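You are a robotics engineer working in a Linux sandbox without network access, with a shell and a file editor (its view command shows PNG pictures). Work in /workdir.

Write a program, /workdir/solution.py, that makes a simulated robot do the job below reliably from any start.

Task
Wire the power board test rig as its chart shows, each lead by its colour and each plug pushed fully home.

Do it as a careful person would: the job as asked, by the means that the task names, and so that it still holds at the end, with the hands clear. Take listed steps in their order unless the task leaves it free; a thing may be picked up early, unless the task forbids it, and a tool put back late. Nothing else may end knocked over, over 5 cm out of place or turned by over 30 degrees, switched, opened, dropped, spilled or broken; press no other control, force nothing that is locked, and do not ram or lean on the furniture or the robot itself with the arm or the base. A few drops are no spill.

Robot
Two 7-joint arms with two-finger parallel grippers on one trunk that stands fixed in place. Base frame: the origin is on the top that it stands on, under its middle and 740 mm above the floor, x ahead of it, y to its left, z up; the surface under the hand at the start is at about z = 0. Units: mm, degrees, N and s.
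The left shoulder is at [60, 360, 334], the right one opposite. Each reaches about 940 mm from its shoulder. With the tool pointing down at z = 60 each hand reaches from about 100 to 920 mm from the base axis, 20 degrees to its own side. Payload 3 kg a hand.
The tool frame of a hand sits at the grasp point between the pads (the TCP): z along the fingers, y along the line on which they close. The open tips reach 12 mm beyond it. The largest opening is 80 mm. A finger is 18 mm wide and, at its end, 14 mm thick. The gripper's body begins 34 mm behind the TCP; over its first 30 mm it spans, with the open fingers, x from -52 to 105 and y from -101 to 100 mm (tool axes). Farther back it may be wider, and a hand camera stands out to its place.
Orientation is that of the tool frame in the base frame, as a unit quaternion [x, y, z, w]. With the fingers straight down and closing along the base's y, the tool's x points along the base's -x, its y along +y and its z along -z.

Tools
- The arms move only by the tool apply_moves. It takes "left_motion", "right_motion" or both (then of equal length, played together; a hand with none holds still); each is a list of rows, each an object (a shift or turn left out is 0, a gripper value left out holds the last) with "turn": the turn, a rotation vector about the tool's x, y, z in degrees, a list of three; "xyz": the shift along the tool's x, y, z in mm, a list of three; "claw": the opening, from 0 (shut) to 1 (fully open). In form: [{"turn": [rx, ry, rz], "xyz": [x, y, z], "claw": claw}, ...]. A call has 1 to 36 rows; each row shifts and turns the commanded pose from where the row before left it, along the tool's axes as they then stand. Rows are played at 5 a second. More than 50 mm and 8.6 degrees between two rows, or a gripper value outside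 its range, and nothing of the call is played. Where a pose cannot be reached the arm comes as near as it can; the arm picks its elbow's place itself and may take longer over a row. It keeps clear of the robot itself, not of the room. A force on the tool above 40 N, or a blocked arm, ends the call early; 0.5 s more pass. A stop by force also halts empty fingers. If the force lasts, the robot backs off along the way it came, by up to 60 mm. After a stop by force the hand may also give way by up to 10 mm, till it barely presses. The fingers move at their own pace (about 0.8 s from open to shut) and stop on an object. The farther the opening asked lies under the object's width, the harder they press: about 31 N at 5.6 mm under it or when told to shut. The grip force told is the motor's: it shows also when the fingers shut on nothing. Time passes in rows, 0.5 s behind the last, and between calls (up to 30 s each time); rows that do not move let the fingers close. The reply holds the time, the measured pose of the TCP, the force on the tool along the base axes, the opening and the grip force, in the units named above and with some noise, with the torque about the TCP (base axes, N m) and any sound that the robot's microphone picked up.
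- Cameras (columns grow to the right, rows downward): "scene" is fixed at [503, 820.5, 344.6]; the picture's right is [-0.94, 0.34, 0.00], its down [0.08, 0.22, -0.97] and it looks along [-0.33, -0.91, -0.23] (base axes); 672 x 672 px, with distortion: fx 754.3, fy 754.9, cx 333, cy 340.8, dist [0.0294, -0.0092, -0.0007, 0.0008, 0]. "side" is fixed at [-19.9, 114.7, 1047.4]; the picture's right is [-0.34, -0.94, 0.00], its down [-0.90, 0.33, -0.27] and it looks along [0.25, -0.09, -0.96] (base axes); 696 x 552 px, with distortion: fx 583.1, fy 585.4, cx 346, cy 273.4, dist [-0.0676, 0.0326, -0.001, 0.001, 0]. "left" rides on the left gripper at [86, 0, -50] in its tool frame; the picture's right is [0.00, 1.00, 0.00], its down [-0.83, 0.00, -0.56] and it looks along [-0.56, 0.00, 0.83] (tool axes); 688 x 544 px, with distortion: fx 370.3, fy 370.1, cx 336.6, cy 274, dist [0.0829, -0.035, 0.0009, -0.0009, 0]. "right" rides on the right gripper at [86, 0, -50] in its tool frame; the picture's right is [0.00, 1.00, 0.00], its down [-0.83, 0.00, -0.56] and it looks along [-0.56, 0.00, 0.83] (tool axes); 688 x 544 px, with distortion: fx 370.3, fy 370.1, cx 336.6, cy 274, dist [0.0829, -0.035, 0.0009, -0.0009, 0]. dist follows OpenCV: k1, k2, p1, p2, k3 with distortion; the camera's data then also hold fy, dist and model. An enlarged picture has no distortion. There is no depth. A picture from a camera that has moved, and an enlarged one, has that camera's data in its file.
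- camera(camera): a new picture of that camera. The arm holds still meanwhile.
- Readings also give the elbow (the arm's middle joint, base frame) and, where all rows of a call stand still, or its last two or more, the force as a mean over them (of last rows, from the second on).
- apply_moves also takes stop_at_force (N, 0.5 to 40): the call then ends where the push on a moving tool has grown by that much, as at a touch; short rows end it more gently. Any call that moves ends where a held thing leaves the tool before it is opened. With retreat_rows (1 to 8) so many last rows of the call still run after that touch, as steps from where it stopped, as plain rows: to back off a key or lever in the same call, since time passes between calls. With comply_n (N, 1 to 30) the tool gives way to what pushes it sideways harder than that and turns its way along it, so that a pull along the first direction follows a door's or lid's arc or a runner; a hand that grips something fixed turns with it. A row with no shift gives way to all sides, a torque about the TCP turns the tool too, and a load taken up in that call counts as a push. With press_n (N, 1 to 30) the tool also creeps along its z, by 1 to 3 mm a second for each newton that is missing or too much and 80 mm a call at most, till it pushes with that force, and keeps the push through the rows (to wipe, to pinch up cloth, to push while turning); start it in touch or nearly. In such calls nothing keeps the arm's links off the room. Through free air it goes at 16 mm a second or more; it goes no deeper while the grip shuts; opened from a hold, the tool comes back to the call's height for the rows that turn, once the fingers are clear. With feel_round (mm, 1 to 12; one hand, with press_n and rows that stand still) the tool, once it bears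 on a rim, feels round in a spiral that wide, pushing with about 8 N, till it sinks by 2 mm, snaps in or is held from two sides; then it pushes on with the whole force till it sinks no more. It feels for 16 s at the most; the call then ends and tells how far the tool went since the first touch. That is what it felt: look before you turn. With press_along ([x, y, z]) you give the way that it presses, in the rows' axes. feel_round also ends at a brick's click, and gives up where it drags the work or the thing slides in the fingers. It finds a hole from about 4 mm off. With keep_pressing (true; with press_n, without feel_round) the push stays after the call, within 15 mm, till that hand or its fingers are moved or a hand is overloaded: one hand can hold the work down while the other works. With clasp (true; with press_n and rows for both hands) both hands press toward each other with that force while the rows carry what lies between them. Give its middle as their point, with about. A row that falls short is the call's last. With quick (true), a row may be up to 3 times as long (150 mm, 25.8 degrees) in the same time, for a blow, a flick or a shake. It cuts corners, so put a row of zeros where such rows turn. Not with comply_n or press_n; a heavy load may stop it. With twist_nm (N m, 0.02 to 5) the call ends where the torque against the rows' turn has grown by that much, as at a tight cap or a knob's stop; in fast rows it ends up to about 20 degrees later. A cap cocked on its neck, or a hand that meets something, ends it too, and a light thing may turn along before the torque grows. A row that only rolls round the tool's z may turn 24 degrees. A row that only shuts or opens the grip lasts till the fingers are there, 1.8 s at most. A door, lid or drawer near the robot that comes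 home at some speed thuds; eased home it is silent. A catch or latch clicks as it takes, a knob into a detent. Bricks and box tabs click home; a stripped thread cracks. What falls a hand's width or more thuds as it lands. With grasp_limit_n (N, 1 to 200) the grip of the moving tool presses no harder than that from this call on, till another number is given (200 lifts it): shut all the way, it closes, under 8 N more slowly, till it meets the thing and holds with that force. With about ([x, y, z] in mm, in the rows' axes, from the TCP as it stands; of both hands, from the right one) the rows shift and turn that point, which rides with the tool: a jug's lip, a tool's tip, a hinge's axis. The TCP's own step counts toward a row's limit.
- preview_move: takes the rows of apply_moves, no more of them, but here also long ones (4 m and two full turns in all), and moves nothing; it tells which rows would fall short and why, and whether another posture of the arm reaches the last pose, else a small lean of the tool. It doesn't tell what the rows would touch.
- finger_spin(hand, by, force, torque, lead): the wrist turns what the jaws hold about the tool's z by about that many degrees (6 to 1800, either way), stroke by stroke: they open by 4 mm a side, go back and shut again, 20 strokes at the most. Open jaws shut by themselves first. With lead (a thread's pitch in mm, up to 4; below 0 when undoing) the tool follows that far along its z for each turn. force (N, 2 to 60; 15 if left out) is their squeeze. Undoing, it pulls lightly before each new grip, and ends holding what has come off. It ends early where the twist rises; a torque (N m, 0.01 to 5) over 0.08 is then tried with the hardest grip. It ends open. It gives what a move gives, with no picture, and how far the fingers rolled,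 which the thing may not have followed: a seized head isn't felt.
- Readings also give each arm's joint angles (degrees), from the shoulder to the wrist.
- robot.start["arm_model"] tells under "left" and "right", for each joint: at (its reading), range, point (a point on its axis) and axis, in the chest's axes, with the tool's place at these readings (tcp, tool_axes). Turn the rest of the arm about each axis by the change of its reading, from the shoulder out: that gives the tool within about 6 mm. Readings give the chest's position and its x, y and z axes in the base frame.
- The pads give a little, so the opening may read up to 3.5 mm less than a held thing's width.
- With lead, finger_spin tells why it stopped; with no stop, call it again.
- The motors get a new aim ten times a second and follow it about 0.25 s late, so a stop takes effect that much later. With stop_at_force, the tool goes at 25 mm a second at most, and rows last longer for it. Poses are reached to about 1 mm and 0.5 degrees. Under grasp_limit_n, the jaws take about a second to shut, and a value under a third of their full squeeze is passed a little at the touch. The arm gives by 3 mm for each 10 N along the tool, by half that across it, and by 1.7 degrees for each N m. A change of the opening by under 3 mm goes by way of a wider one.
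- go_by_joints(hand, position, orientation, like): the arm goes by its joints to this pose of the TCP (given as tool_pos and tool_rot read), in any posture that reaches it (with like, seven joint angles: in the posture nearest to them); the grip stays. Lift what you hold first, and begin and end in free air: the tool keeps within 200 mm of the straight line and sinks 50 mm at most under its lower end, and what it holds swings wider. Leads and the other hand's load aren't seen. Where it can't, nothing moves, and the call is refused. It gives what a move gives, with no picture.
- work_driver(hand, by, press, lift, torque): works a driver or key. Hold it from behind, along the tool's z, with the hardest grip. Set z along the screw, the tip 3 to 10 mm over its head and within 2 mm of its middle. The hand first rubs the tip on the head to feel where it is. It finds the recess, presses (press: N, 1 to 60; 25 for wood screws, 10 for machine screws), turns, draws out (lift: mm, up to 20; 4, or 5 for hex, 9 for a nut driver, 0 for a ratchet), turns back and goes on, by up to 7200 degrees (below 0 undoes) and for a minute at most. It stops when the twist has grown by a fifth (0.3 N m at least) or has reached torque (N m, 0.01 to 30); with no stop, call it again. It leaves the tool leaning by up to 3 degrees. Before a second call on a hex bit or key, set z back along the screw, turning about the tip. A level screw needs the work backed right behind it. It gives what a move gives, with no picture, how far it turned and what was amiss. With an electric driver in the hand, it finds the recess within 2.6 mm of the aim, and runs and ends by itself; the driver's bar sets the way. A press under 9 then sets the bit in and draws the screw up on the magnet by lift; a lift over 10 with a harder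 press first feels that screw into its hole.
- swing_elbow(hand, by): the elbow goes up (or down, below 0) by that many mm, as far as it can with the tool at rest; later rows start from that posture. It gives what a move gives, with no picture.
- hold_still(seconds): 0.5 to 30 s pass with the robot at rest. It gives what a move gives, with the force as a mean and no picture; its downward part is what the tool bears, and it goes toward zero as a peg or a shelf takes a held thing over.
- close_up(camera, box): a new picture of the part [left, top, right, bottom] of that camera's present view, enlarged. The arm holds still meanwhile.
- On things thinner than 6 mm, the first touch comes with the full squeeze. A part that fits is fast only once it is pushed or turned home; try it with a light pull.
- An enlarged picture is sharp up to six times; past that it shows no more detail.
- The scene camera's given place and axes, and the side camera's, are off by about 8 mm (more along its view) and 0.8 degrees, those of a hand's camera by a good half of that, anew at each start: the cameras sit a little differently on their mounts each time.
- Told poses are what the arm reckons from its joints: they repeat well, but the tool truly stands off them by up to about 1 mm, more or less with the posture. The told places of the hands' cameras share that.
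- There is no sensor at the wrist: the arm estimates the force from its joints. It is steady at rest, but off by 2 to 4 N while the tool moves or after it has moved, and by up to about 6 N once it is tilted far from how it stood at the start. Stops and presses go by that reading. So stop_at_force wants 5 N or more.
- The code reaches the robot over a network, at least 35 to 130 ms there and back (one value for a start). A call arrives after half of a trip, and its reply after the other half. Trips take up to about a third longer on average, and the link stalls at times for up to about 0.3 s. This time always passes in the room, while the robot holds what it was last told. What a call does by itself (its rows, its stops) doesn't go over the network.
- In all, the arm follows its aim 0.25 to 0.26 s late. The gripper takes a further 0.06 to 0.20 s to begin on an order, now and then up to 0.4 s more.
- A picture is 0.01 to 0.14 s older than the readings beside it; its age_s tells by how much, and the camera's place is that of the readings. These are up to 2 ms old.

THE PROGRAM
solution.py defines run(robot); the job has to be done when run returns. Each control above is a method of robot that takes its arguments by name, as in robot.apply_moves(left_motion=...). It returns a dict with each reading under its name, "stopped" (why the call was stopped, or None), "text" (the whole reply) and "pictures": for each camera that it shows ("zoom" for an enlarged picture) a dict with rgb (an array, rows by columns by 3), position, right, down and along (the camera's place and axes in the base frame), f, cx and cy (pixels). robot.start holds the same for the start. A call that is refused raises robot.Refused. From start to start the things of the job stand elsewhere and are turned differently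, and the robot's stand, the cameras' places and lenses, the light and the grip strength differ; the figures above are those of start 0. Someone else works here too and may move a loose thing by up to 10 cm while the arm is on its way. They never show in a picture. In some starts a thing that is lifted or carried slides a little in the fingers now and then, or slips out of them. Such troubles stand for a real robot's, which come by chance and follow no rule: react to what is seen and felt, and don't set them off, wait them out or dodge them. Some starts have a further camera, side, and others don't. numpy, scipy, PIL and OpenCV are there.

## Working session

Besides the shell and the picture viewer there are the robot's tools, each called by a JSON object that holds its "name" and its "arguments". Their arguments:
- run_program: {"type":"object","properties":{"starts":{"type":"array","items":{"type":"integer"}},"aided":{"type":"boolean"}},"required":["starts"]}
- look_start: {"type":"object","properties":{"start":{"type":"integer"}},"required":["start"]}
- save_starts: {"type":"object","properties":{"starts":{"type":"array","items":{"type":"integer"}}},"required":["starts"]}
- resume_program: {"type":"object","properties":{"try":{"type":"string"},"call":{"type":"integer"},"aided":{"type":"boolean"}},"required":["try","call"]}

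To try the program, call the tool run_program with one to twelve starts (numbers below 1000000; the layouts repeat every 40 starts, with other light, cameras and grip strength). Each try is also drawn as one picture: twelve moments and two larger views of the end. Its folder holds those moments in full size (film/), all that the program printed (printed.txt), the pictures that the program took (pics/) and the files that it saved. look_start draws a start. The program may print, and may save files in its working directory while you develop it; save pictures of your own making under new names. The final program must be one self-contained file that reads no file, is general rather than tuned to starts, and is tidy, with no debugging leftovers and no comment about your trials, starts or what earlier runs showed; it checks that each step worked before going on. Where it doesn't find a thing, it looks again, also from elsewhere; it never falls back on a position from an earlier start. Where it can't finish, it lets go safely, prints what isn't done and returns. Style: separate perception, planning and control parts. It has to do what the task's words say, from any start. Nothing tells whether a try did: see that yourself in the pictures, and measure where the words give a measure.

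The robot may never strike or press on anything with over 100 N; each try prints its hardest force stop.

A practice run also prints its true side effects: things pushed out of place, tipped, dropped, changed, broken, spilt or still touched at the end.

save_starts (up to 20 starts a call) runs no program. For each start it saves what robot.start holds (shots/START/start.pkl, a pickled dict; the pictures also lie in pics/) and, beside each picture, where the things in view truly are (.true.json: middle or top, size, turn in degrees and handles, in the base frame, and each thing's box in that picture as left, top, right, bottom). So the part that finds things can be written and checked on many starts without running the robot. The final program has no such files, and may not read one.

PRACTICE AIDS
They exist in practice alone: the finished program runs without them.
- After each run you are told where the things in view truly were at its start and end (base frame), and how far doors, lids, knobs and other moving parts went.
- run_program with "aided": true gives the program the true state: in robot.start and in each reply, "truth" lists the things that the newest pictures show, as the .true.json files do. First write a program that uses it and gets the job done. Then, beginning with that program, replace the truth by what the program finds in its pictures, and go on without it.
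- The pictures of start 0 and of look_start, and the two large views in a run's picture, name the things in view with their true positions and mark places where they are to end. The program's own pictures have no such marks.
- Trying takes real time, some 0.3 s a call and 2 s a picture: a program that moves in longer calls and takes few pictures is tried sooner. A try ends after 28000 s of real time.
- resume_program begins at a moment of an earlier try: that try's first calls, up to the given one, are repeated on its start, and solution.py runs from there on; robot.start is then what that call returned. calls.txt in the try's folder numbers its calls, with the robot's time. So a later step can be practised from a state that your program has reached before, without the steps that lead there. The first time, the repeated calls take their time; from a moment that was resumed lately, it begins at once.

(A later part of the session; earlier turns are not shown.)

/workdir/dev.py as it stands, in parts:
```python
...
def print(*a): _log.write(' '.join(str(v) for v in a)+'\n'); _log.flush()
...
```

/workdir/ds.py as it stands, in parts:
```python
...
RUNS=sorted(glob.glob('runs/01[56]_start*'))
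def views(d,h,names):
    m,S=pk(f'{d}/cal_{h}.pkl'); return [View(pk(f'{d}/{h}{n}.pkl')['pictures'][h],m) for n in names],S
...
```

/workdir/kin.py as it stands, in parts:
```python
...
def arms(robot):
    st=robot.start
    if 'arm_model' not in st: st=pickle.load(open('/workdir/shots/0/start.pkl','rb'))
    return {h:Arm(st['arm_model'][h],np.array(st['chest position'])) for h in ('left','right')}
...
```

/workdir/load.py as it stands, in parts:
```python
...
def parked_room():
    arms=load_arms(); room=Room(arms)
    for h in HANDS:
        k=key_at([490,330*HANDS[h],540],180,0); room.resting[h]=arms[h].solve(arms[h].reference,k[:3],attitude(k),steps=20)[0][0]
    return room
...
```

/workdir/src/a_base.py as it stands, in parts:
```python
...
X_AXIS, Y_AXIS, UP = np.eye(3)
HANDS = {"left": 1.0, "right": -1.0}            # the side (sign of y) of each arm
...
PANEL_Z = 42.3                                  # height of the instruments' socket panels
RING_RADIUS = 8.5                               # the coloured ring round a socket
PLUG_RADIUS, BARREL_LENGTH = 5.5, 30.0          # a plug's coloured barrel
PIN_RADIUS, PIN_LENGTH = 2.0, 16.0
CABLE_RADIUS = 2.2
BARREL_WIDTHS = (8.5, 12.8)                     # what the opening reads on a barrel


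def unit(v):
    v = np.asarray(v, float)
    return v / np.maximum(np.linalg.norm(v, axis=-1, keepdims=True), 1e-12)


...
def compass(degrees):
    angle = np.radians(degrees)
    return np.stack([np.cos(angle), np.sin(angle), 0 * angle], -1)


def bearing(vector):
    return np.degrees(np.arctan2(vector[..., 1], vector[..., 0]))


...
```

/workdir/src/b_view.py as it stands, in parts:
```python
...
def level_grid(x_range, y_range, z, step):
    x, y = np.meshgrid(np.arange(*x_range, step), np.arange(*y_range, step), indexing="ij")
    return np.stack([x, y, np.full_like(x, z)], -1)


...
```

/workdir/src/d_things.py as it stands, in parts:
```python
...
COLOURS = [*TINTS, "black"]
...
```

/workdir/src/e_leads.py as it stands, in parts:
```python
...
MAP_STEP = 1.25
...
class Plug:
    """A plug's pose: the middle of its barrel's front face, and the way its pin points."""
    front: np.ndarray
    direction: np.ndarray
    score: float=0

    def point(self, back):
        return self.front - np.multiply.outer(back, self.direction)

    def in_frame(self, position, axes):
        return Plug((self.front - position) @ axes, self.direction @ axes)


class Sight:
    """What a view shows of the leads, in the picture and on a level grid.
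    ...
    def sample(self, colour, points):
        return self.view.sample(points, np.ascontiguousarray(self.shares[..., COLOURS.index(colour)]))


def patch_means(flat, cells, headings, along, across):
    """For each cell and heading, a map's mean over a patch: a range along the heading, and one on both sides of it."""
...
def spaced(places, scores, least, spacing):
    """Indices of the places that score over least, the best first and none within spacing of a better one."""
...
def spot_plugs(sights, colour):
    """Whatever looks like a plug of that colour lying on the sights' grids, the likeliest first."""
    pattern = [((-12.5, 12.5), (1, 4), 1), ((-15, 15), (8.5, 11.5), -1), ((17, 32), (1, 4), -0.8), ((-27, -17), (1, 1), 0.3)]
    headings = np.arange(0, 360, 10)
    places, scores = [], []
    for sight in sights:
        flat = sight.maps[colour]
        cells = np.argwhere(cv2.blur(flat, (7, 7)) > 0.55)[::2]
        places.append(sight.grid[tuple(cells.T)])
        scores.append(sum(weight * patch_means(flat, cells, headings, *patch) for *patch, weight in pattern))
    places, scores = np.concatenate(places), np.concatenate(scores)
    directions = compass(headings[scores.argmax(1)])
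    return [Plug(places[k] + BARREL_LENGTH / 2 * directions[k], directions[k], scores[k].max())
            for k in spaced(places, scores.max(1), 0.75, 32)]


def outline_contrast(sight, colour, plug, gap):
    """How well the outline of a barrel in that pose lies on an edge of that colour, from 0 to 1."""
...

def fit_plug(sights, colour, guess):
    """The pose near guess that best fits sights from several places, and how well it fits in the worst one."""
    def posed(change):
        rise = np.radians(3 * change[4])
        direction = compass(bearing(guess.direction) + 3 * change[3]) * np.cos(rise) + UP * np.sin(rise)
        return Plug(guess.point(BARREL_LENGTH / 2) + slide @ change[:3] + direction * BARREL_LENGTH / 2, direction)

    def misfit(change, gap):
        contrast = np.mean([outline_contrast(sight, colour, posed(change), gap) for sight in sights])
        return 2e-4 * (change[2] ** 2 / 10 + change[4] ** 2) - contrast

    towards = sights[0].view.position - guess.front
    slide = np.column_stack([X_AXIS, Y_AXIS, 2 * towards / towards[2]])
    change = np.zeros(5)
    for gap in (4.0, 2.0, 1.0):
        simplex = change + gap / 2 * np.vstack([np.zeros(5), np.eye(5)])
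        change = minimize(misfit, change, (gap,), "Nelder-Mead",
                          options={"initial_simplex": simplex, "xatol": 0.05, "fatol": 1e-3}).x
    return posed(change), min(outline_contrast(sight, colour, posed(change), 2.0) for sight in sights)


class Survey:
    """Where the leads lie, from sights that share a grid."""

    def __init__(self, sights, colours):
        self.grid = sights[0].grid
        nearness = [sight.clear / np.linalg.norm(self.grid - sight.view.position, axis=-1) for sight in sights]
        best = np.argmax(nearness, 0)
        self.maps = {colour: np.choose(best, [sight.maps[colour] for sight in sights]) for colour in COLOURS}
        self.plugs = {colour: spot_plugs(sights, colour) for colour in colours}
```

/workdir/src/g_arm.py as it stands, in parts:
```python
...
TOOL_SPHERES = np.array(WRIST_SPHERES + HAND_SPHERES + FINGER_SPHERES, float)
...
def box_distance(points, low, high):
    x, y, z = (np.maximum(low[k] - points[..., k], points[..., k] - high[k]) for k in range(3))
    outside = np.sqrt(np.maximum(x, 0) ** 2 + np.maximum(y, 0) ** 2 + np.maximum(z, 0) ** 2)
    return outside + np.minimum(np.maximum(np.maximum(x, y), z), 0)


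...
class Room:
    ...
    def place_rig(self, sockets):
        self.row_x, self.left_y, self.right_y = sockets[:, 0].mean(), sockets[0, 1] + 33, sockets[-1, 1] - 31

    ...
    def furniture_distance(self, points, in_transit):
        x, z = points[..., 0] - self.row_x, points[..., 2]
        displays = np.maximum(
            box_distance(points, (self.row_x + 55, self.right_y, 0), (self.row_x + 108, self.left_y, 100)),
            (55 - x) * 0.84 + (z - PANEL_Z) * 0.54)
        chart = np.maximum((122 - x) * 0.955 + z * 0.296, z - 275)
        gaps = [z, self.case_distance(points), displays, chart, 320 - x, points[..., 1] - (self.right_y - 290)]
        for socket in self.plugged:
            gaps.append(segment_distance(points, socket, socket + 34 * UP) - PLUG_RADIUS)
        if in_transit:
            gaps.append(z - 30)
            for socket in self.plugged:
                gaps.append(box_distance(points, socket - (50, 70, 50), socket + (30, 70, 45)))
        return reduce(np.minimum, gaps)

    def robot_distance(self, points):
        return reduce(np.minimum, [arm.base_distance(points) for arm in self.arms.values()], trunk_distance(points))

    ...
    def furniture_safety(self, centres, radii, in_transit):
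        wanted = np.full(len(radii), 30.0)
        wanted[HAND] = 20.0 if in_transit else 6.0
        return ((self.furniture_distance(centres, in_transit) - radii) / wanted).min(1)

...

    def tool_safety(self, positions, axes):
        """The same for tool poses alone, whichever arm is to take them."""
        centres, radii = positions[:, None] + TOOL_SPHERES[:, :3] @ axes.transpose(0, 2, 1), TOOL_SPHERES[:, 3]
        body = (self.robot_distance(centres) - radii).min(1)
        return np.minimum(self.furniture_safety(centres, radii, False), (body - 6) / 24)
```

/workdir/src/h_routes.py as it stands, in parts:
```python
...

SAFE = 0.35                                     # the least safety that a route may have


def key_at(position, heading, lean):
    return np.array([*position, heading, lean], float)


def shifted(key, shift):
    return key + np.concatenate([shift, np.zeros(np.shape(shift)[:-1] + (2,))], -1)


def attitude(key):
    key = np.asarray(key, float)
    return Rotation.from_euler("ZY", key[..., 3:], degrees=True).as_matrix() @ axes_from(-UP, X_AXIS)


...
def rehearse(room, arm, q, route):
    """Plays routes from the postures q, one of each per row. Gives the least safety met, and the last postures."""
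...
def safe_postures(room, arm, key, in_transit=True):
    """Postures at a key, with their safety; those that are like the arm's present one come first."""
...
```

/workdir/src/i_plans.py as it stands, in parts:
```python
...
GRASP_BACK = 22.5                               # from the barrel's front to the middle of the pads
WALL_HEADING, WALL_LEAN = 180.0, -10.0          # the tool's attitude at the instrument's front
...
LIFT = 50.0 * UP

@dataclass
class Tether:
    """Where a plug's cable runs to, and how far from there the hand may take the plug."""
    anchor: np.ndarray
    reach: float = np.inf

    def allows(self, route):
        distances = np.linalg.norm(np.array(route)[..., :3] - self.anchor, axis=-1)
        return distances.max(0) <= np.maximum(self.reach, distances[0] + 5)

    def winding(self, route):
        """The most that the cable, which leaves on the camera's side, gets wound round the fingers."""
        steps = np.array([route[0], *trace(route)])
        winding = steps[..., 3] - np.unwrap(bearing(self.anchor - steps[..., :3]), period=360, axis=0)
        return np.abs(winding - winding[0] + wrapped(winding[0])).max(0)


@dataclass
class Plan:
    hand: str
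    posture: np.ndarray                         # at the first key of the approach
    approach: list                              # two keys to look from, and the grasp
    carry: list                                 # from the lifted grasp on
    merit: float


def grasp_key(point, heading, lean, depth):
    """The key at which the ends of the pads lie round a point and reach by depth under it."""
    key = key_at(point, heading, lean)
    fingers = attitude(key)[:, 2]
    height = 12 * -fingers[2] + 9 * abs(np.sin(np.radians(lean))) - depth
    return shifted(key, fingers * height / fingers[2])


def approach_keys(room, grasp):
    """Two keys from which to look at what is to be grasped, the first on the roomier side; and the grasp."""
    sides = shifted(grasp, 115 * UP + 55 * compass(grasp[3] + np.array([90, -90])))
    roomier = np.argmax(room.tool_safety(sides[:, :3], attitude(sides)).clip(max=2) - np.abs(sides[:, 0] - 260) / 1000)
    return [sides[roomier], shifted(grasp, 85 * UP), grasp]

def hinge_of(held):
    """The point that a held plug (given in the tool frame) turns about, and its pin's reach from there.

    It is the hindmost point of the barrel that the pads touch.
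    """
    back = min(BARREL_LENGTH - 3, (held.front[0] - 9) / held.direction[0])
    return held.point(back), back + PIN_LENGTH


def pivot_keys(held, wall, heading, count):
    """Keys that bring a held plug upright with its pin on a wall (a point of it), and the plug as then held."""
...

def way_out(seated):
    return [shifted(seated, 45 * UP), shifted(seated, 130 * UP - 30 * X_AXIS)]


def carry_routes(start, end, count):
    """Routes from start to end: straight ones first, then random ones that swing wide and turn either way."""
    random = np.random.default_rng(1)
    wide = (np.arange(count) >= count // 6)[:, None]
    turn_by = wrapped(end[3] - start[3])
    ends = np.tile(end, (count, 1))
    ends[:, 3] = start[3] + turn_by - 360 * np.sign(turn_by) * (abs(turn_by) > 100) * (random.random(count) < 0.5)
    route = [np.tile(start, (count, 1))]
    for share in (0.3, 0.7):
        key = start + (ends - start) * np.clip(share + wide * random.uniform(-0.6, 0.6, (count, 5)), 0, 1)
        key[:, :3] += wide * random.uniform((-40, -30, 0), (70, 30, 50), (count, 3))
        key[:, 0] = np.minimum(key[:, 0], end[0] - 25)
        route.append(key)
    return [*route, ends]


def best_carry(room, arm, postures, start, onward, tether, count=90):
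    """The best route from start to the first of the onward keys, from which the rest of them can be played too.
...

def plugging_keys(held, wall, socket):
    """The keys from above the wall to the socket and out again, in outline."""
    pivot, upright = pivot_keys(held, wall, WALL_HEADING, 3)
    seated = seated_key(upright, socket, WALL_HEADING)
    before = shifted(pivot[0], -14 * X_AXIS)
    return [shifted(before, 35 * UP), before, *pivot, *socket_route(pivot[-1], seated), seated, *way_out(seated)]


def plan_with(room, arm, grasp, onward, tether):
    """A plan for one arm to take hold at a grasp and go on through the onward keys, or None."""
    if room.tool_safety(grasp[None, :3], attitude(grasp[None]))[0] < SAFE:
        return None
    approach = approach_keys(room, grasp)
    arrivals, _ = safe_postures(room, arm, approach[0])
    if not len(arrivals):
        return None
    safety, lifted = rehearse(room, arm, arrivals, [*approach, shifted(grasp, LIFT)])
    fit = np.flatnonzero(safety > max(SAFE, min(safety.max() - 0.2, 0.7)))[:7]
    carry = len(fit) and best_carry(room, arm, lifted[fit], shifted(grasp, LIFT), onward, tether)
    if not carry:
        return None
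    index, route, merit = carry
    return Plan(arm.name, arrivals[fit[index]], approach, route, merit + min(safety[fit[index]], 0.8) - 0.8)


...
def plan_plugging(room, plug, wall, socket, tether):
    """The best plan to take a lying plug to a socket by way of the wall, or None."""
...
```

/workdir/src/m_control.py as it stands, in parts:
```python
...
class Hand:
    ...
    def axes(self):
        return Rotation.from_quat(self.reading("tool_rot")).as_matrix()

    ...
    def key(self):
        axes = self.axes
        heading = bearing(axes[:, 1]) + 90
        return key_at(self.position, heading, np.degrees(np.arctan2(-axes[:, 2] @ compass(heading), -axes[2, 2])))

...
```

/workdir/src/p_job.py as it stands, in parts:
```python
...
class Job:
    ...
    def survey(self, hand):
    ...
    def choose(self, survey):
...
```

View /workdir/v/a.png

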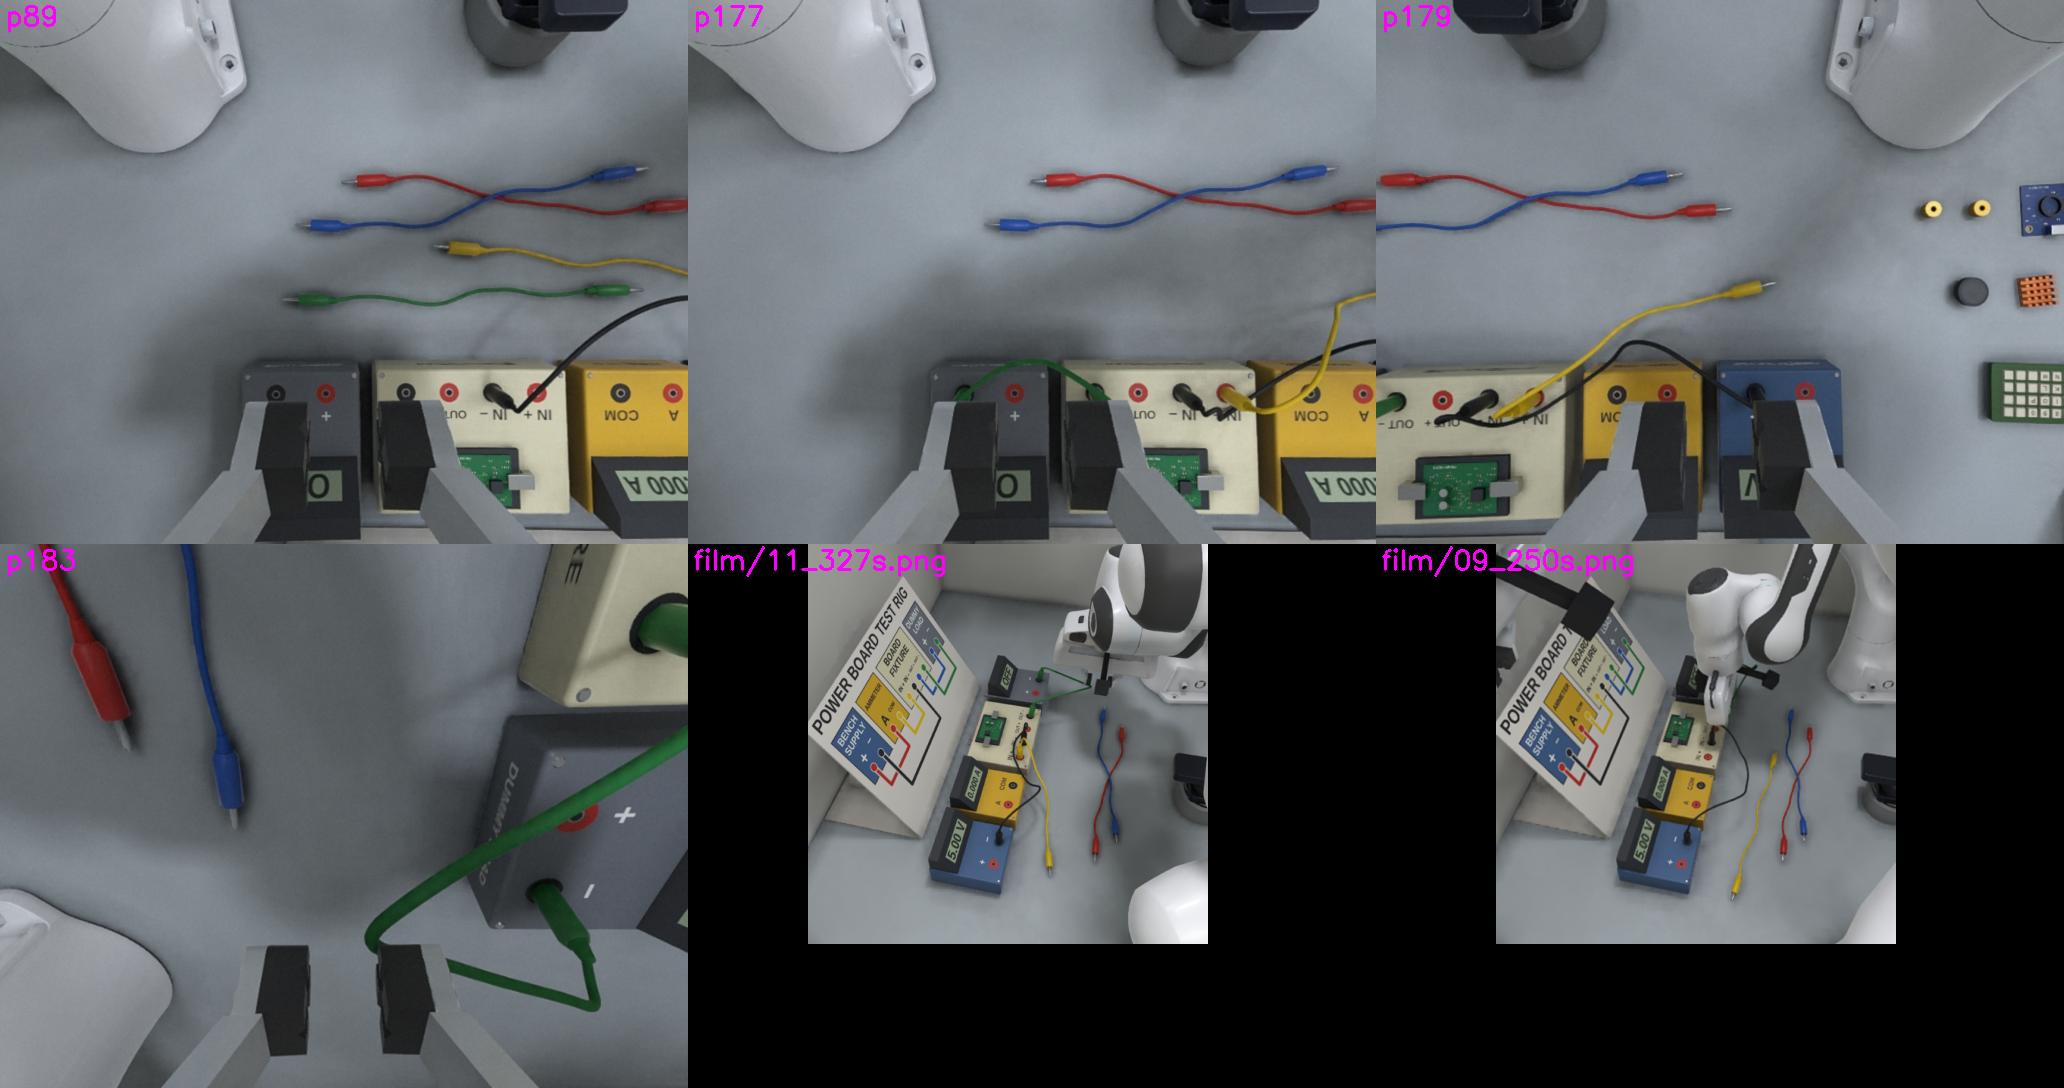

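```bash
cd /workdir && cat > sub.py <<'EOF'
def sub(f,a,b):
    s=open('/workdir/src/'+f).read(); assert s.count(a)==1,(f,s.count(a),a); open('/workdir/src/'+f,'w').write(s.replace(a,b))
def cut(f,a,b,new):
    "replace from a up to (not including) b; b None = to the end"
    s=open('/workdir/src/'+f).read(); i=s.index(a); j=len(s) if b is None else s.index(b,i+1); open('/workdir/src/'+f,'w').write(s[:i]+new+s[j:])
EOF
python3 - <<'EOF'
from sub import *
sub('g_arm.py','''            gaps.append(z - 30)
            for socket in self.plugged:
                gaps.append(box_distance(points, socket - (50, 70, 50), socket + (30, 70, 45)))
''','''            gaps.append(z - ARCH_TOP)
''')
sub('a_base.py','CABLE_RADIUS = 2.2\n','CABLE_RADIUS = 2.2\nARCH_TOP = 190.0                                # how high the cable of a plugged lead may stand\n')
sub('h_routes.py','''def attitude(key):''','''def hover(key):
    """The key straight above, clear of all cables. The hand comes and goes that way, so that it hooks none."""
    return shifted(key, np.multiply.outer(HOVER_Z - key[..., 2], UP))


def attitude(key):''')
sub('h_routes.py','that a route may have\n','that a route may have\nHOVER_Z = ARCH_TOP + 35\n')
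sub('h_routes.py','''    return np.array([*position, heading, lean], float)
''','''    x, y, z = np.moveaxis(np.asarray(position, float), -1, 0)
    return np.stack(np.broadcast_arrays(x, y, z, heading, lean), -1)
''')
sub('g_arm.py','''    def tool_safety(self, positions, axes):
        """The same for tool poses alone, whichever arm is to take them."""
        centres, radii = positions[:, None] + TOOL_SPHERES[:, :3] @ axes.transpose(0, 2, 1), TOOL_SPHERES[:, 3]
        body = (self.robot_distance(centres) - radii).min(1)
        return np.minimum(self.furniture_safety(centres, radii, False), (body - 6) / 24)''','''    def tool_safety(self, keys):
        """The same for the tool alone at an array of keys, whichever arm is to take them."""
        flat = np.reshape(keys, (-1, 5))
        centres, radii = flat[:, None, :3] + TOOL_SPHERES[:, :3] @ attitude(flat).transpose(0, 2, 1), TOOL_SPHERES[:, 3]
        body = (self.robot_distance(centres) - radii).min(1)
        return np.minimum(self.furniture_safety(centres, radii, False), (body - 6) / 24).reshape(np.shape(keys)[:-1])''')

# ---- perception
sub('e_leads.py','    score: float=0\n','')
sub('e_leads.py',', directions[k], scores[k].max())',', directions[k])')
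cut('e_leads.py','def fit_plug','class Survey','''def fit_plug(sights, colour, guess):
    """The pose near guess that best fits sights from several places, and how well it fits in the worst one."""
    def posed(change):
        rise = np.radians(3 * change[4])
        direction = compass(bearing(guess.direction) + 3 * change[3]) * np.cos(rise) + UP * np.sin(rise)
        return Plug(guess.point(BARREL_LENGTH / 2) + slide @ change[:3] + direction * BARREL_LENGTH / 2, direction)

    def misfit(change, gap):
        contrast = np.mean([outline_contrast(sight, colour, posed(change), gap) for sight in sights])
        return 2e-4 * (change[2] ** 2 / 10 + change[4] ** 2) - contrast

    towards = sights[0].view.position - guess.front
    slide = np.column_stack([X_AXIS, Y_AXIS, 2 * towards / towards[2]])
    change = min((np.array([0, 0, rise, 0, 0.0]) for rise in range(0, 25, 2)), key=lambda start: misfit(start, 5.0))
    for gap in (4.0, 2.0, 1.0):
        simplex = change + gap / 2 * np.vstack([np.zeros(5), np.eye(5)])
        change = minimize(misfit, change, (gap,), "Nelder-Mead",
                          options={"initial_simplex": simplex, "xatol": 0.05, "fatol": 1e-3}).x
    plug = posed(change)
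    quality = min(outline_contrast(sight, colour, plug, 2.0) for sight in sights)
    if plug.point(BARREL_LENGTH / 2)[2] < PLUG_RADIUS + 2:
        plug = Plug(np.append(plug.front[:2], PLUG_RADIUS), compass(bearing(plug.direction)))
    return plug, quality


def fit_cable(sights, colour, place, heading):
    """The point and heading of a cable near place on which the sights agree, and how clearly they show it."""
    aside, height, swing = (values.ravel() for values in np.meshgrid(
        np.arange(-18.0, 19), np.arange(CABLE_RADIUS, 55, 2.5), np.arange(-24, 25, 8)))
    middles = place * (1, 1, 0) + aside[:, None] * compass(heading + 90) + height[:, None] * UP
    line = middles[:, None] + np.linspace(-10, 10, 7)[:, None] * compass(heading + swing)[:, None]
    offsets, weights = np.array([-5, -1, 1, 5]), np.array([-0.5, 0.5, 0.5, -0.5])
    clearness = np.min([sum(weight * sight.sample(colour, line + offset * compass(heading + 90)).mean(1)
                            for offset, weight in zip(offsets, weights)) for sight in sights], 0)
    best = np.argmax(clearness - (np.abs(aside) + height) / 400)
    return middles[best], heading + swing[best], clearness[best]


''')
cut('e_leads.py','class Survey',None,'''class Survey:
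    """Where the leads lie, from sights that share a grid."""

    def __init__(self, sights):
        self.grid = sights[0].grid
        nearness = [sight.clear / np.linalg.norm(self.grid - sight.view.position, axis=-1) for sight in sights]
        best = np.argmax(nearness, 0)
        self.maps = {colour: np.choose(best, [sight.maps[colour] for sight in sights]) for colour in COLOURS}
        self.plugs = {colour: spot_plugs(sights, colour) for colour in COLOURS}

    def cells(self, points):
        cells = np.round((points - self.grid[0, 0])[..., :2] / MAP_STEP).astype(int)
        return np.clip(cells, 0, np.array(self.grid.shape[:2]) - 1)

    def hindrance(self, colour, places, headings):
        """How much other leads are in the way of fingers that take hold at places: 0 is not at all, 1 is badly."""
        others = np.max([flat for other, flat in self.maps.items() if other != colour], 0)
        cells, headings = self.cells(np.reshape(places, (-1, 3))), np.reshape(headings, (-1, 1))
        between, under = (patch_means(others, cells, headings, (-10, 10), across)[:, 0] for across in ((0, 8), (9, 22)))
        return (5 * between + 2.5 * under).reshape(np.shape(places)[:-1])

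    def trail(self, colour, plug, bridge):
        """The part of a colour's map that hangs together with a plug, over gaps of up to bridge mm."""
        shown = self.maps[colour] > 0.45
        parts = ndimage.label(ndimage.distance_transform_edt(~shown) <= bridge / 2 / MAP_STEP, np.ones((3, 3)))[0]
        return shown & (parts == parts[tuple(self.cells(plug.point(BARREL_LENGTH / 2)))])

    def lies_on_top(self, colour, plugs):
        """Whether the cable shows unbroken from one plug to the other, so that no lead lies across it."""
        return bool(self.trail(colour, plugs[0], 0)[tuple(self.cells(plugs[1].point(BARREL_LENGTH / 2)))])

    def cable_spots(self, colour, plug):
        """Places at which a plug's cable runs straight and alone, and its headings there."""
        flat, headings = self.maps[colour], np.arange(0, 180, 10)
        cells = np.argwhere(self.trail(colour, plug, 16))
        scores = (patch_means(flat, cells, headings, (-10, 10), (0.5, 0.5))
                  - patch_means(flat, cells, headings, (-10, 10), (4.5, 6))
                  - 2 * patch_means(flat, cells, headings, (-10, 10), (7.5, 20)))
        places = self.grid[tuple(cells.T)]
        chosen = spaced(places, scores.max(1), 0.45, 14)
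        return places[chosen], headings[scores.argmax(1)[chosen]]
''')

# ---- plans
cut('i_plans.py','@dataclass\nclass Plan','def hinge_of','''@dataclass
class Plan:
    hand: str
    posture: np.ndarray                         # at the first key of the approach
    approach: list
    onward: list                                # the keys that follow the grasp
    merit: float


def grasp_key(point, heading, lean, depth):
    """The key at which the ends of the pads lie round a point and reach by depth under it."""
    slope = np.radians(lean)
    back = (12 * np.cos(slope) + 9 * np.abs(np.sin(slope)) - depth) / np.cos(slope)
    return key_at(point + (back * np.sin(slope))[..., None] * compass(heading)
                  + (back * np.cos(slope))[..., None] * UP, heading, lean)


def plug_grasp(plug, lean):
    point = plug.point(GRASP_BACK)
    return grasp_key(point, bearing(-plug.direction), lean, np.minimum(point[..., 2] - 1.2, 9.0))


def approach_keys(room, grasp):
    """A lookout on the roomier side, the key above the grasp, a lookout on the way down, and the grasp."""
    sides = shifted(hover(grasp), 80 * compass(grasp[3] + np.array([90, -90])))
    roomier = np.argmax(room.tool_safety(sides).clip(max=2) - np.linalg.norm(sides[:, :2] - (300, 0), axis=1) / 1000)
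    return [sides[roomier], hover(grasp), shifted(grasp, 85 * UP), grasp]


def arrivals_for(room, arm, route):
    """Postures from which an arm can play a route, the safest first; with their safety and where they end."""
    arrivals, _ = safe_postures(room, arm, route[0])
    safety, ends = rehearse(room, arm, arrivals, route)
    order = np.argsort(-np.minimum(safety, 0.8), kind="stable")[:np.sum(safety > SAFE)]
    return arrivals[order], np.minimum(safety[order], 0.8), ends[order]


''')
cut('i_plans.py','def way_out','def carry_routes','')
sub('i_plans.py','seated, *way_out(seated)]','seated, hover(seated)]')
cut('i_plans.py','def plan_with',None,'''def plan_plugging(room, plug, socket, tether, arms):
    """The best plan to take a lying plug to a socket by way of the wall, or None."""
    plans = []
    for lean in (0, 10, -10):
        grasp = plug_grasp(plug, lean)
        if room.tool_safety(grasp) < SAFE:
            continue
        approach, lifted = approach_keys(room, grasp), shifted(grasp, LIFT)
        onward = plugging_keys(plug.in_frame(grasp[:3], attitude(grasp)), socket)
        for arm in arms:
            arrivals, safety, ends = arrivals_for(room, arm, [*approach, lifted])
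            carry = len(ends) and best_carry(room, arm, ends[safety > safety[0] - 0.2][:7], lifted, onward, tether)
            if carry:
                index, route, merit = carry
                plans.append(Plan(arm.name, arrivals[index], approach, route, merit + safety[index] - 0.8))
        if any(plan.merit > 0.45 for plan in plans):
            break
    return max(plans, key=lambda plan: plan.merit, default=None)
''')
sub('i_plans.py','def plugging_keys(held, wall, socket):','def plugging_keys(held, socket):')
sub('i_plans.py','pivot_keys(held, wall, WALL_HEADING, 3)','pivot_keys(held, socket - WALL_TO_SOCKET * X_AXIS, WALL_HEADING, 3)')
sub('a_base.py','RING_RADIUS = 8.5 ','WALL_TO_SOCKET = 19.5                           # from an instrument\'s front to its sockets\nRING_RADIUS = 8.5 ')
sub('e_leads.py','''        return self.front - np.multiply.outer(back, self.direction)''','''        return self.front - np.asarray(back)[..., None] * self.direction''')
EOF
cat > src/j_shifts.py <<'EOF'


# ---- Bringing a plug out into the open -----------------------------------------------
# A plug that lies too near an instrument, a plugged socket or the robot is first moved: the hand
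# drags it by its cable, or rakes it away from the instruments with shut fingers.

def towed(plug, start, path):
    """Where a plug comes to lie when its cable is held at start and led through the points of a path."""
    place = plug.point(BARREL_LENGTH / 2)
    leash = np.linalg.norm((place - start)[..., :2], axis=-1, keepdims=True)
    return trailing(plug, leash, path)


def trailing(plug, leash, path):
    """The same for a cable of which leash mm are free to be drawn taut."""
    place, direction = plug.point(BARREL_LENGTH / 2), plug.direction
    for point in path:
        offset = (place - point) * (1, 1, 0)
        pulled = np.maximum(np.linalg.norm(offset, axis=-1, keepdims=True) - leash, 0)
        place, direction = place - pulled * unit(offset), unit(direction + pulled / 15 * unit(offset))
    return Plug(place + BARREL_LENGTH / 2 * direction, direction)


def comfort(room, plug):
    """How surely plugs that lie about so can be taken, from 0 to 1."""
    errors = np.array([(0, 0, 0, 0, 0), (8, 15, 0, 15, 0), (8, -15, 0, -15, 0), (-12, 15, 0, -15, 0), (-12, -15, 0, 15, 0)])
    grasps = plug_grasp(plug, 0.0)[..., None, :] + errors
    cramped = np.maximum(150 - plug.front[..., 0], 0) + np.maximum(np.abs(plug.front[..., 1]) - 290, 0)
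    return np.maximum(np.clip(room.tool_safety(grasps) / 0.8, 0, 1).mean(-1) - cramped / 100, 0)


def outlook(room, survey, colour, plug):
    """How well it would be for plugs to lie so."""
    return comfort(room, plug) - 0.3 * survey.hindrance(colour, plug.point(GRASP_BACK), bearing(plug.direction)).clip(max=1)


def drag_options(room, survey, colour, plug, tether):
    """Ways to drag a plug by its cable, as (merit, grasp, the keys that follow)."""
    places, headings = survey.cable_spots(colour, plug)
    shifts = (np.array([30, 55, 80, 110, 145])[:, None, None] * compass(np.arange(0, 360, 20))).reshape(-1, 3)
    options = []
    for place, heading in zip(places, headings):
        leash = np.linalg.norm(place - plug.point(BARREL_LENGTH / 2))
        if not 30 < leash < 230:
            continue
        ends = place + shifts
        moved = towed(plug, place, [place + share * shifts for share in np.linspace(0, 1, 7)])
        if leash < 50:
            moved = Plug(plug.front + shifts, moved.direction)
        merit = (outlook(room, survey, colour, moved) - survey.hindrance(colour, place, heading)
                 - leash / 600 - np.linalg.norm(shifts, axis=1) / 600)
        merit[(ends[:, 0] > room.front_x - 45) | (np.abs(ends[:, 1] - place[1]) > 0) & (ends[:, 1] > max(place[1], room.left_y))] = -np.inf
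        merit[~tether.allows([np.broadcast_to(place, ends.shape), ends]) | ~tether.allows(
            [np.broadcast_to(plug.front, ends.shape), moved.front])] = -np.inf
        for side in (heading, heading + 180):
            leans = np.array([0.0, 15, -15, -30])
            grasps = grasp_key(np.append(place[:2], CABLE_RADIUS), side, leans, CABLE_RADIUS)
            roomy = np.minimum(room.tool_safety(grasps), 0.8) - np.abs(leans) / 150
            grasp = grasps[np.argmax(roomy)]
            if room.tool_safety(grasp) > SAFE:
                for k in np.argsort(-merit)[:6]:
                    lifted = shifted(grasp, 20 * UP)
                    onward = [lifted, shifted(lifted, shifts[k]), shifted(grasp, shifts[k] + 6 * UP)]
                    options.append((merit[k] + roomy.max() - 0.8, grasp, onward))
    return options


def rake_key(room, plug, lean):
    """The key at which shut fingers come down between a plug and the instruments, or on it if the gap is too small."""
    behind = plug.point(13) + (PLUG_RADIUS + 12 + 15 * abs(plug.direction[0])) * X_AXIS
    return grasp_key(np.array([min(behind[0], room.front_x - 11.5), behind[1], 1.2]), 180.0, lean, 0.0)


def rake_options(room, survey, colour, plug):
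    """Ways to rake a plug away from the instruments, as (merit, first key, the keys that follow)."""
    if abs(plug.direction[0]) > 0.8:
        return []
    leans = np.array([0.0, 10, 20])
    starts = np.array([rake_key(room, plug, lean) for lean in leans])
    start = starts[np.argmax(np.minimum(room.tool_safety(starts), 0.38) - leans / 1000)]
    strokes = np.arange(15.0, 125, 10)
    direction = np.sign(plug.direction[1]) * Y_AXIS
    moved = Plug(plug.front - strokes[:, None] * X_AXIS, np.tile(direction, (len(strokes), 1)))
    merit = outlook(room, survey, colour, moved) - strokes / 400 - 0.3 * survey.hindrance(colour, start[:3], 180.0)
    reach = plug.point(13)[0] + PLUG_RADIUS + 9 - start[0]
    return [(merit[k], start, [shifted(start, (reach - strokes[k]) * X_AXIS)]) for k in np.argsort(-merit)[:3]]


def plan_stroke(room, grasp, onward, arms):
    """The best plan to go down to a grasp, through the onward keys and up again; or None."""
    if room.tool_safety(np.array([grasp, *onward])).min() < SAFE:
        return None
    approach, plans = approach_keys(room, grasp), []
    for arm in arms:
        arrivals, safety, _ = arrivals_for(room, arm, [*approach, *onward, hover(onward[-1])])
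        if len(arrivals):
            plans.append(Plan(arm.name, arrivals[0], approach, onward, safety[0]))
    return max(plans, key=lambda plan: plan.merit, default=None)
EOF
cat > src/k_choice.py <<'EOF'


# ---- What to do next -----------------------------------------------------------------

@dataclass
class Errand:
    kind: str                                   # "plug", "drag", "rake" or "unplug"
    colour: str
    plug: Plug                                  # the plug that it is for
    plan: Plan
    merit: float
    socket: int = None
    tether: Tether = None


class Progress:
    """What the job knows of the rig, what is done and what has been tried."""

    def __init__(self, sockets, wiring):
        self.sockets, self.wiring = sockets, wiring
        self.seated = set()
        self.lengths = dict.fromkeys(COLOURS, 0.0)      # the greatest span that each lead has shown
        self.tried = []                                 # kind, colour, hand and place of the errands so far

    def free(self, colour):
        return [k for k in self.wiring[colour] if k not in self.seated]

    def tries(self, kind, colour, place, hand=None):
        """How often much the same has been tried before."""
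        return sum((kind, colour) == past[:2] and hand in (None, past[2]) and np.linalg.norm((place - past[3])[:2]) < 14
                   for past in self.tried)

    def tether(self, colour):
        """What holds back the loose plug of a lead whose other plug is home."""
        home = [k for k in self.wiring[colour] if k in self.seated]
        if not home:
            return Tether(np.zeros(3))
        span = np.linalg.norm(np.subtract(*self.sockets[self.wiring[colour]]))
        return Tether(self.sockets[home[0]] + 40 * UP, max(self.lengths[colour] - 95, span + 70))


class Chooser:
    """Picks the next errand from a survey."""

    def __init__(self, room, progress, survey):
        self.room, self.progress, self.survey = room, progress, survey
        self.loose = {colour: sorted(survey.plugs[colour][:len(progress.free(colour))], key=lambda plug: -plug.front[1])
                      for colour in COLOURS if progress.free(colour)}
        for colour, plugs in self.loose.items():
            if len(plugs) == 2:
                span = np.linalg.norm(plugs[0].front - plugs[1].front)
                progress.lengths[colour] = max(progress.lengths[colour], span)

    def urgency(self, colour):
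        """A lead that is begun comes first; then those that lie on top, and of them the one nearest the instruments."""
        plugs = self.loose[colour]
        if len(self.progress.free(colour)) == 1:
            return 3.0
        if len(plugs) < 2:
            return -1.0
        return self.survey.lies_on_top(colour, plugs) + np.mean([plug.front[0] for plug in plugs]) / 300

    def arms_for(self, kind, colour, place):
        """The arms that have failed least at this."""
        tries = {name: self.progress.tries(kind, colour, place, name) for name in HANDS}
        return [self.room.arms[name] for name in HANDS if tries[name] == min(tries.values())]

    def plugging(self, colour):
        """The best way to plug in one of a lead's loose plugs, or None."""
        plugs, free, errands = self.loose[colour], self.progress.free(colour), []
        for n, plug in enumerate(plugs):
            place = plug.point(GRASP_BACK)
            for m, k in enumerate(free):
                socket, tether = self.progress.sockets[k], self.progress.tether(colour)
                merit = (1 - self.survey.hindrance(colour, place, bearing(plug.direction))
                         - 0.45 * self.progress.tries("plug", colour, place))
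                if len(plugs) == 2:
                    tether = Tether(plugs[1 - n].front)
                    path = [*np.linspace(place, socket - 75 * X_AXIS, 8), socket]
                    other = trailing(plugs[1 - n], self.progress.lengths[colour] - 95, path)
                    merit += 0.8 * (comfort(self.room, other) - 1) - 0.3 * (n != m)
                errands.append(Errand("plug", colour, plug, None, merit - np.linalg.norm(socket - place) / 3000, k, tether))
        for errand in sorted(errands, key=lambda errand: -errand.merit):
            errand.plan = plan_plugging(self.room, errand.plug, self.progress.sockets[errand.socket], errand.tether,
                                        self.arms_for("plug", colour, errand.plug.point(GRASP_BACK)))
            if errand.plan:
                return errand
        return None

    def shifting(self, colour, plug):
        """The best way to bring a plug out into the open, or None."""
        options = [("drag", *option) for option in
                   drag_options(self.room, self.survey, colour, plug, self.progress.tether(colour))]
        options += [("rake", *option) for option in rake_options(self.room, self.survey, colour, plug)]
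        options = [(merit - 0.4 * self.progress.tries(kind, colour, grasp[:3]), kind, grasp, onward)
                   for kind, merit, grasp, onward in options if merit > -1]
        refused = Counter()
        for merit, kind, grasp, onward in sorted(options, key=lambda option: -option[0]):
            if refused[tuple(grasp)] < 2 and refused.total() < 24:
                plan = plan_stroke(self.room, grasp, onward, self.arms_for(kind, colour, grasp[:3]))
                if plan:
                    return Errand(kind, colour, plug, plan, merit)
                refused[tuple(grasp)] += 1
        return None

    def errand_for(self, colour):
        plugging = self.plugging(colour)
        if plugging and plugging.merit > 0.55:
            return plugging
        errands = [plugging]
        for plug in self.loose[colour]:
            place = plug.point(GRASP_BACK)
            ease = (comfort(self.room, plug) - self.survey.hindrance(colour, place, bearing(plug.direction))
                    - 0.45 * self.progress.tries("plug", colour, place))
            if not plugging or ease < 0.5:
                errands.append(self.shifting(colour, plug))
                if errands[-1]:
                    errands[-1].merit -= 0.3 * max(ease, 0)
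        return max(filter(None, errands), key=lambda errand: errand.merit, default=None)

    def next_errand(self):
        errands = []
        for colour in sorted(self.loose, key=self.urgency, reverse=True):
            errand = self.errand_for(colour)
            print(colour,'urg %.2f'%self.urgency(colour),[(p.front[:2].round().tolist(),int(bearing(p.direction))) for p in self.loose[colour]],dev_errand(errand))
            if errand and errand.merit > 0.3:
                return errand
            errands.append(errand)
        return max(filter(None, errands), key=lambda errand: errand.merit, default=None)
EOF
cat >> dev.py <<'EOF'
def dev_errand(e):
    return e and f"{e.kind} {e.plan.hand} m {e.merit:.2f}/{e.plan.merit:.2f} plug {e.plug.front[:2].round()} s {e.socket} at {e.plan.approach[-1].round()} to {e.plan.onward[-1].round()}"
EOF
cat > t4.py <<'EOF'
from ds import *
exec(open('dev.py').read().split('def dev_errand')[1].join(['def dev_errand','']))
room=parked_room(); arms=room.arms
W={'red': [0, 2], 'yellow': [3, 4], 'green': [7, 9], 'blue': [6, 8], 'black': [1, 5]}
for d in RUNS:
    V,S=views(d,'left',['s0','s1']); room.place_rig(S)
    grid=level_grid((-70,room.front_x-2),(-470,450),PLUG_RADIUS,MAP_STEP)
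    sv=Survey([Sight(v,grid,room.solid_distance) for v in V]); print(d,S[0])
    ch=Chooser(room,Progress(S,W),sv)
    for c in sorted(COLOURS,key=ch.urgency,reverse=True):
        t0=time.time(); e=ch.errand_for(c)
        print('  ',c[:3],'%.2f'%ch.urgency(c),*['(%d,%d,%d c%.1f)'%(*p.front[:2],bearing(p.direction),comfort(room,p)) for p in ch.loose[c]],dev_errand(e),'%.1fs'%(time.time()-t0))
EOF
python3 t4.py
```

```text
runs/015_start2 [307.13 232.92  42.45]
   bla 1.81 (232,230,90 c1.0) (256,-200,-90 c0.4) plug right m 0.62/0.77 plug [232. 230.] s 1 at [232. 208.  13. -90.   0.] to [ 237.  189.   71. -180.  -10.] 0.3s
   gre 1.69 (212,3,90 c0.7) (200,-318,-90 c0.0) plug right m 0.75/0.31 plug [212.   4.] s 7 at [212. -17.  15. -90. -10.] to [ 237. -119.   66. -180.  -10.] 1.1sTraceback (most recent call last):
  File "/workdir/t4.py", line 11, in <module>
    t0=time.time(); e=ch.errand_for(c)
                      ~~~~~~~~~~~~~^^^
  File "/workdir/src/k_choice.py", line 107, in errand_for
    plugging = self.plugging(colour)
  File "/workdir/src/k_choice.py", line 84, in plugging
    errand.plan = plan_plugging(self.room, errand.plug, self.progress.sockets[errand.socket], errand.tether,
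                  ~~~~~~~~~~~~~^^^^^^^^^^^^^^^^^^^^^^^^^^^^^^^^^^^^^^^^^^^^^^^^^^^^^^^^^^^^^^^^^^^^^^^^^^^^^
                                self.arms_for("plug", colour, errand.plug.point(GRASP_BACK)))
                                ^^^^^^^^^^^^^^^^^^^^^^^^^^^^^^^^^^^^^^^^^^^^^^^^^^^^^^^^^^^^^
  File "/workdir/src/i_plans.py", line 157, in plan_plugging
    arrivals, safety, ends = arrivals_for(room, arm, [*approach, lifted])
                             ~~~~~~~~~~~~^^^^^^^^^^^^^^^^^^^^^^^^^^^^^^^^
  File "/workdir/src/i_plans.py", line 62, in arrivals_for
    safety, ends = rehearse(room, arm, arrivals, route)
                   ~~~~~~~~^^^^^^^^^^^^^^^^^^^^^^^^^^^^
  File "/workdir/src/h_routes.py", line 47, in rehearse
    for key in trace(route, 35.0, 9.0):
               ~~~~~^^^^^^^^^^^^^^^^^^
  File "/workdir/src/h_routes.py", line 35, in trace
    count = max(np.linalg.norm(change[..., :3], axis=-1).max() / length,
                ~~~~~~~~~~~~~~~~~~~~~~~~~~~~~~~~~~~~~~~~~~~~^^
    return umr_maximum(a, axis, None, out, keepdims, initial, where)
ValueError: zero-size array to reduction operation maximum which has no identity
```

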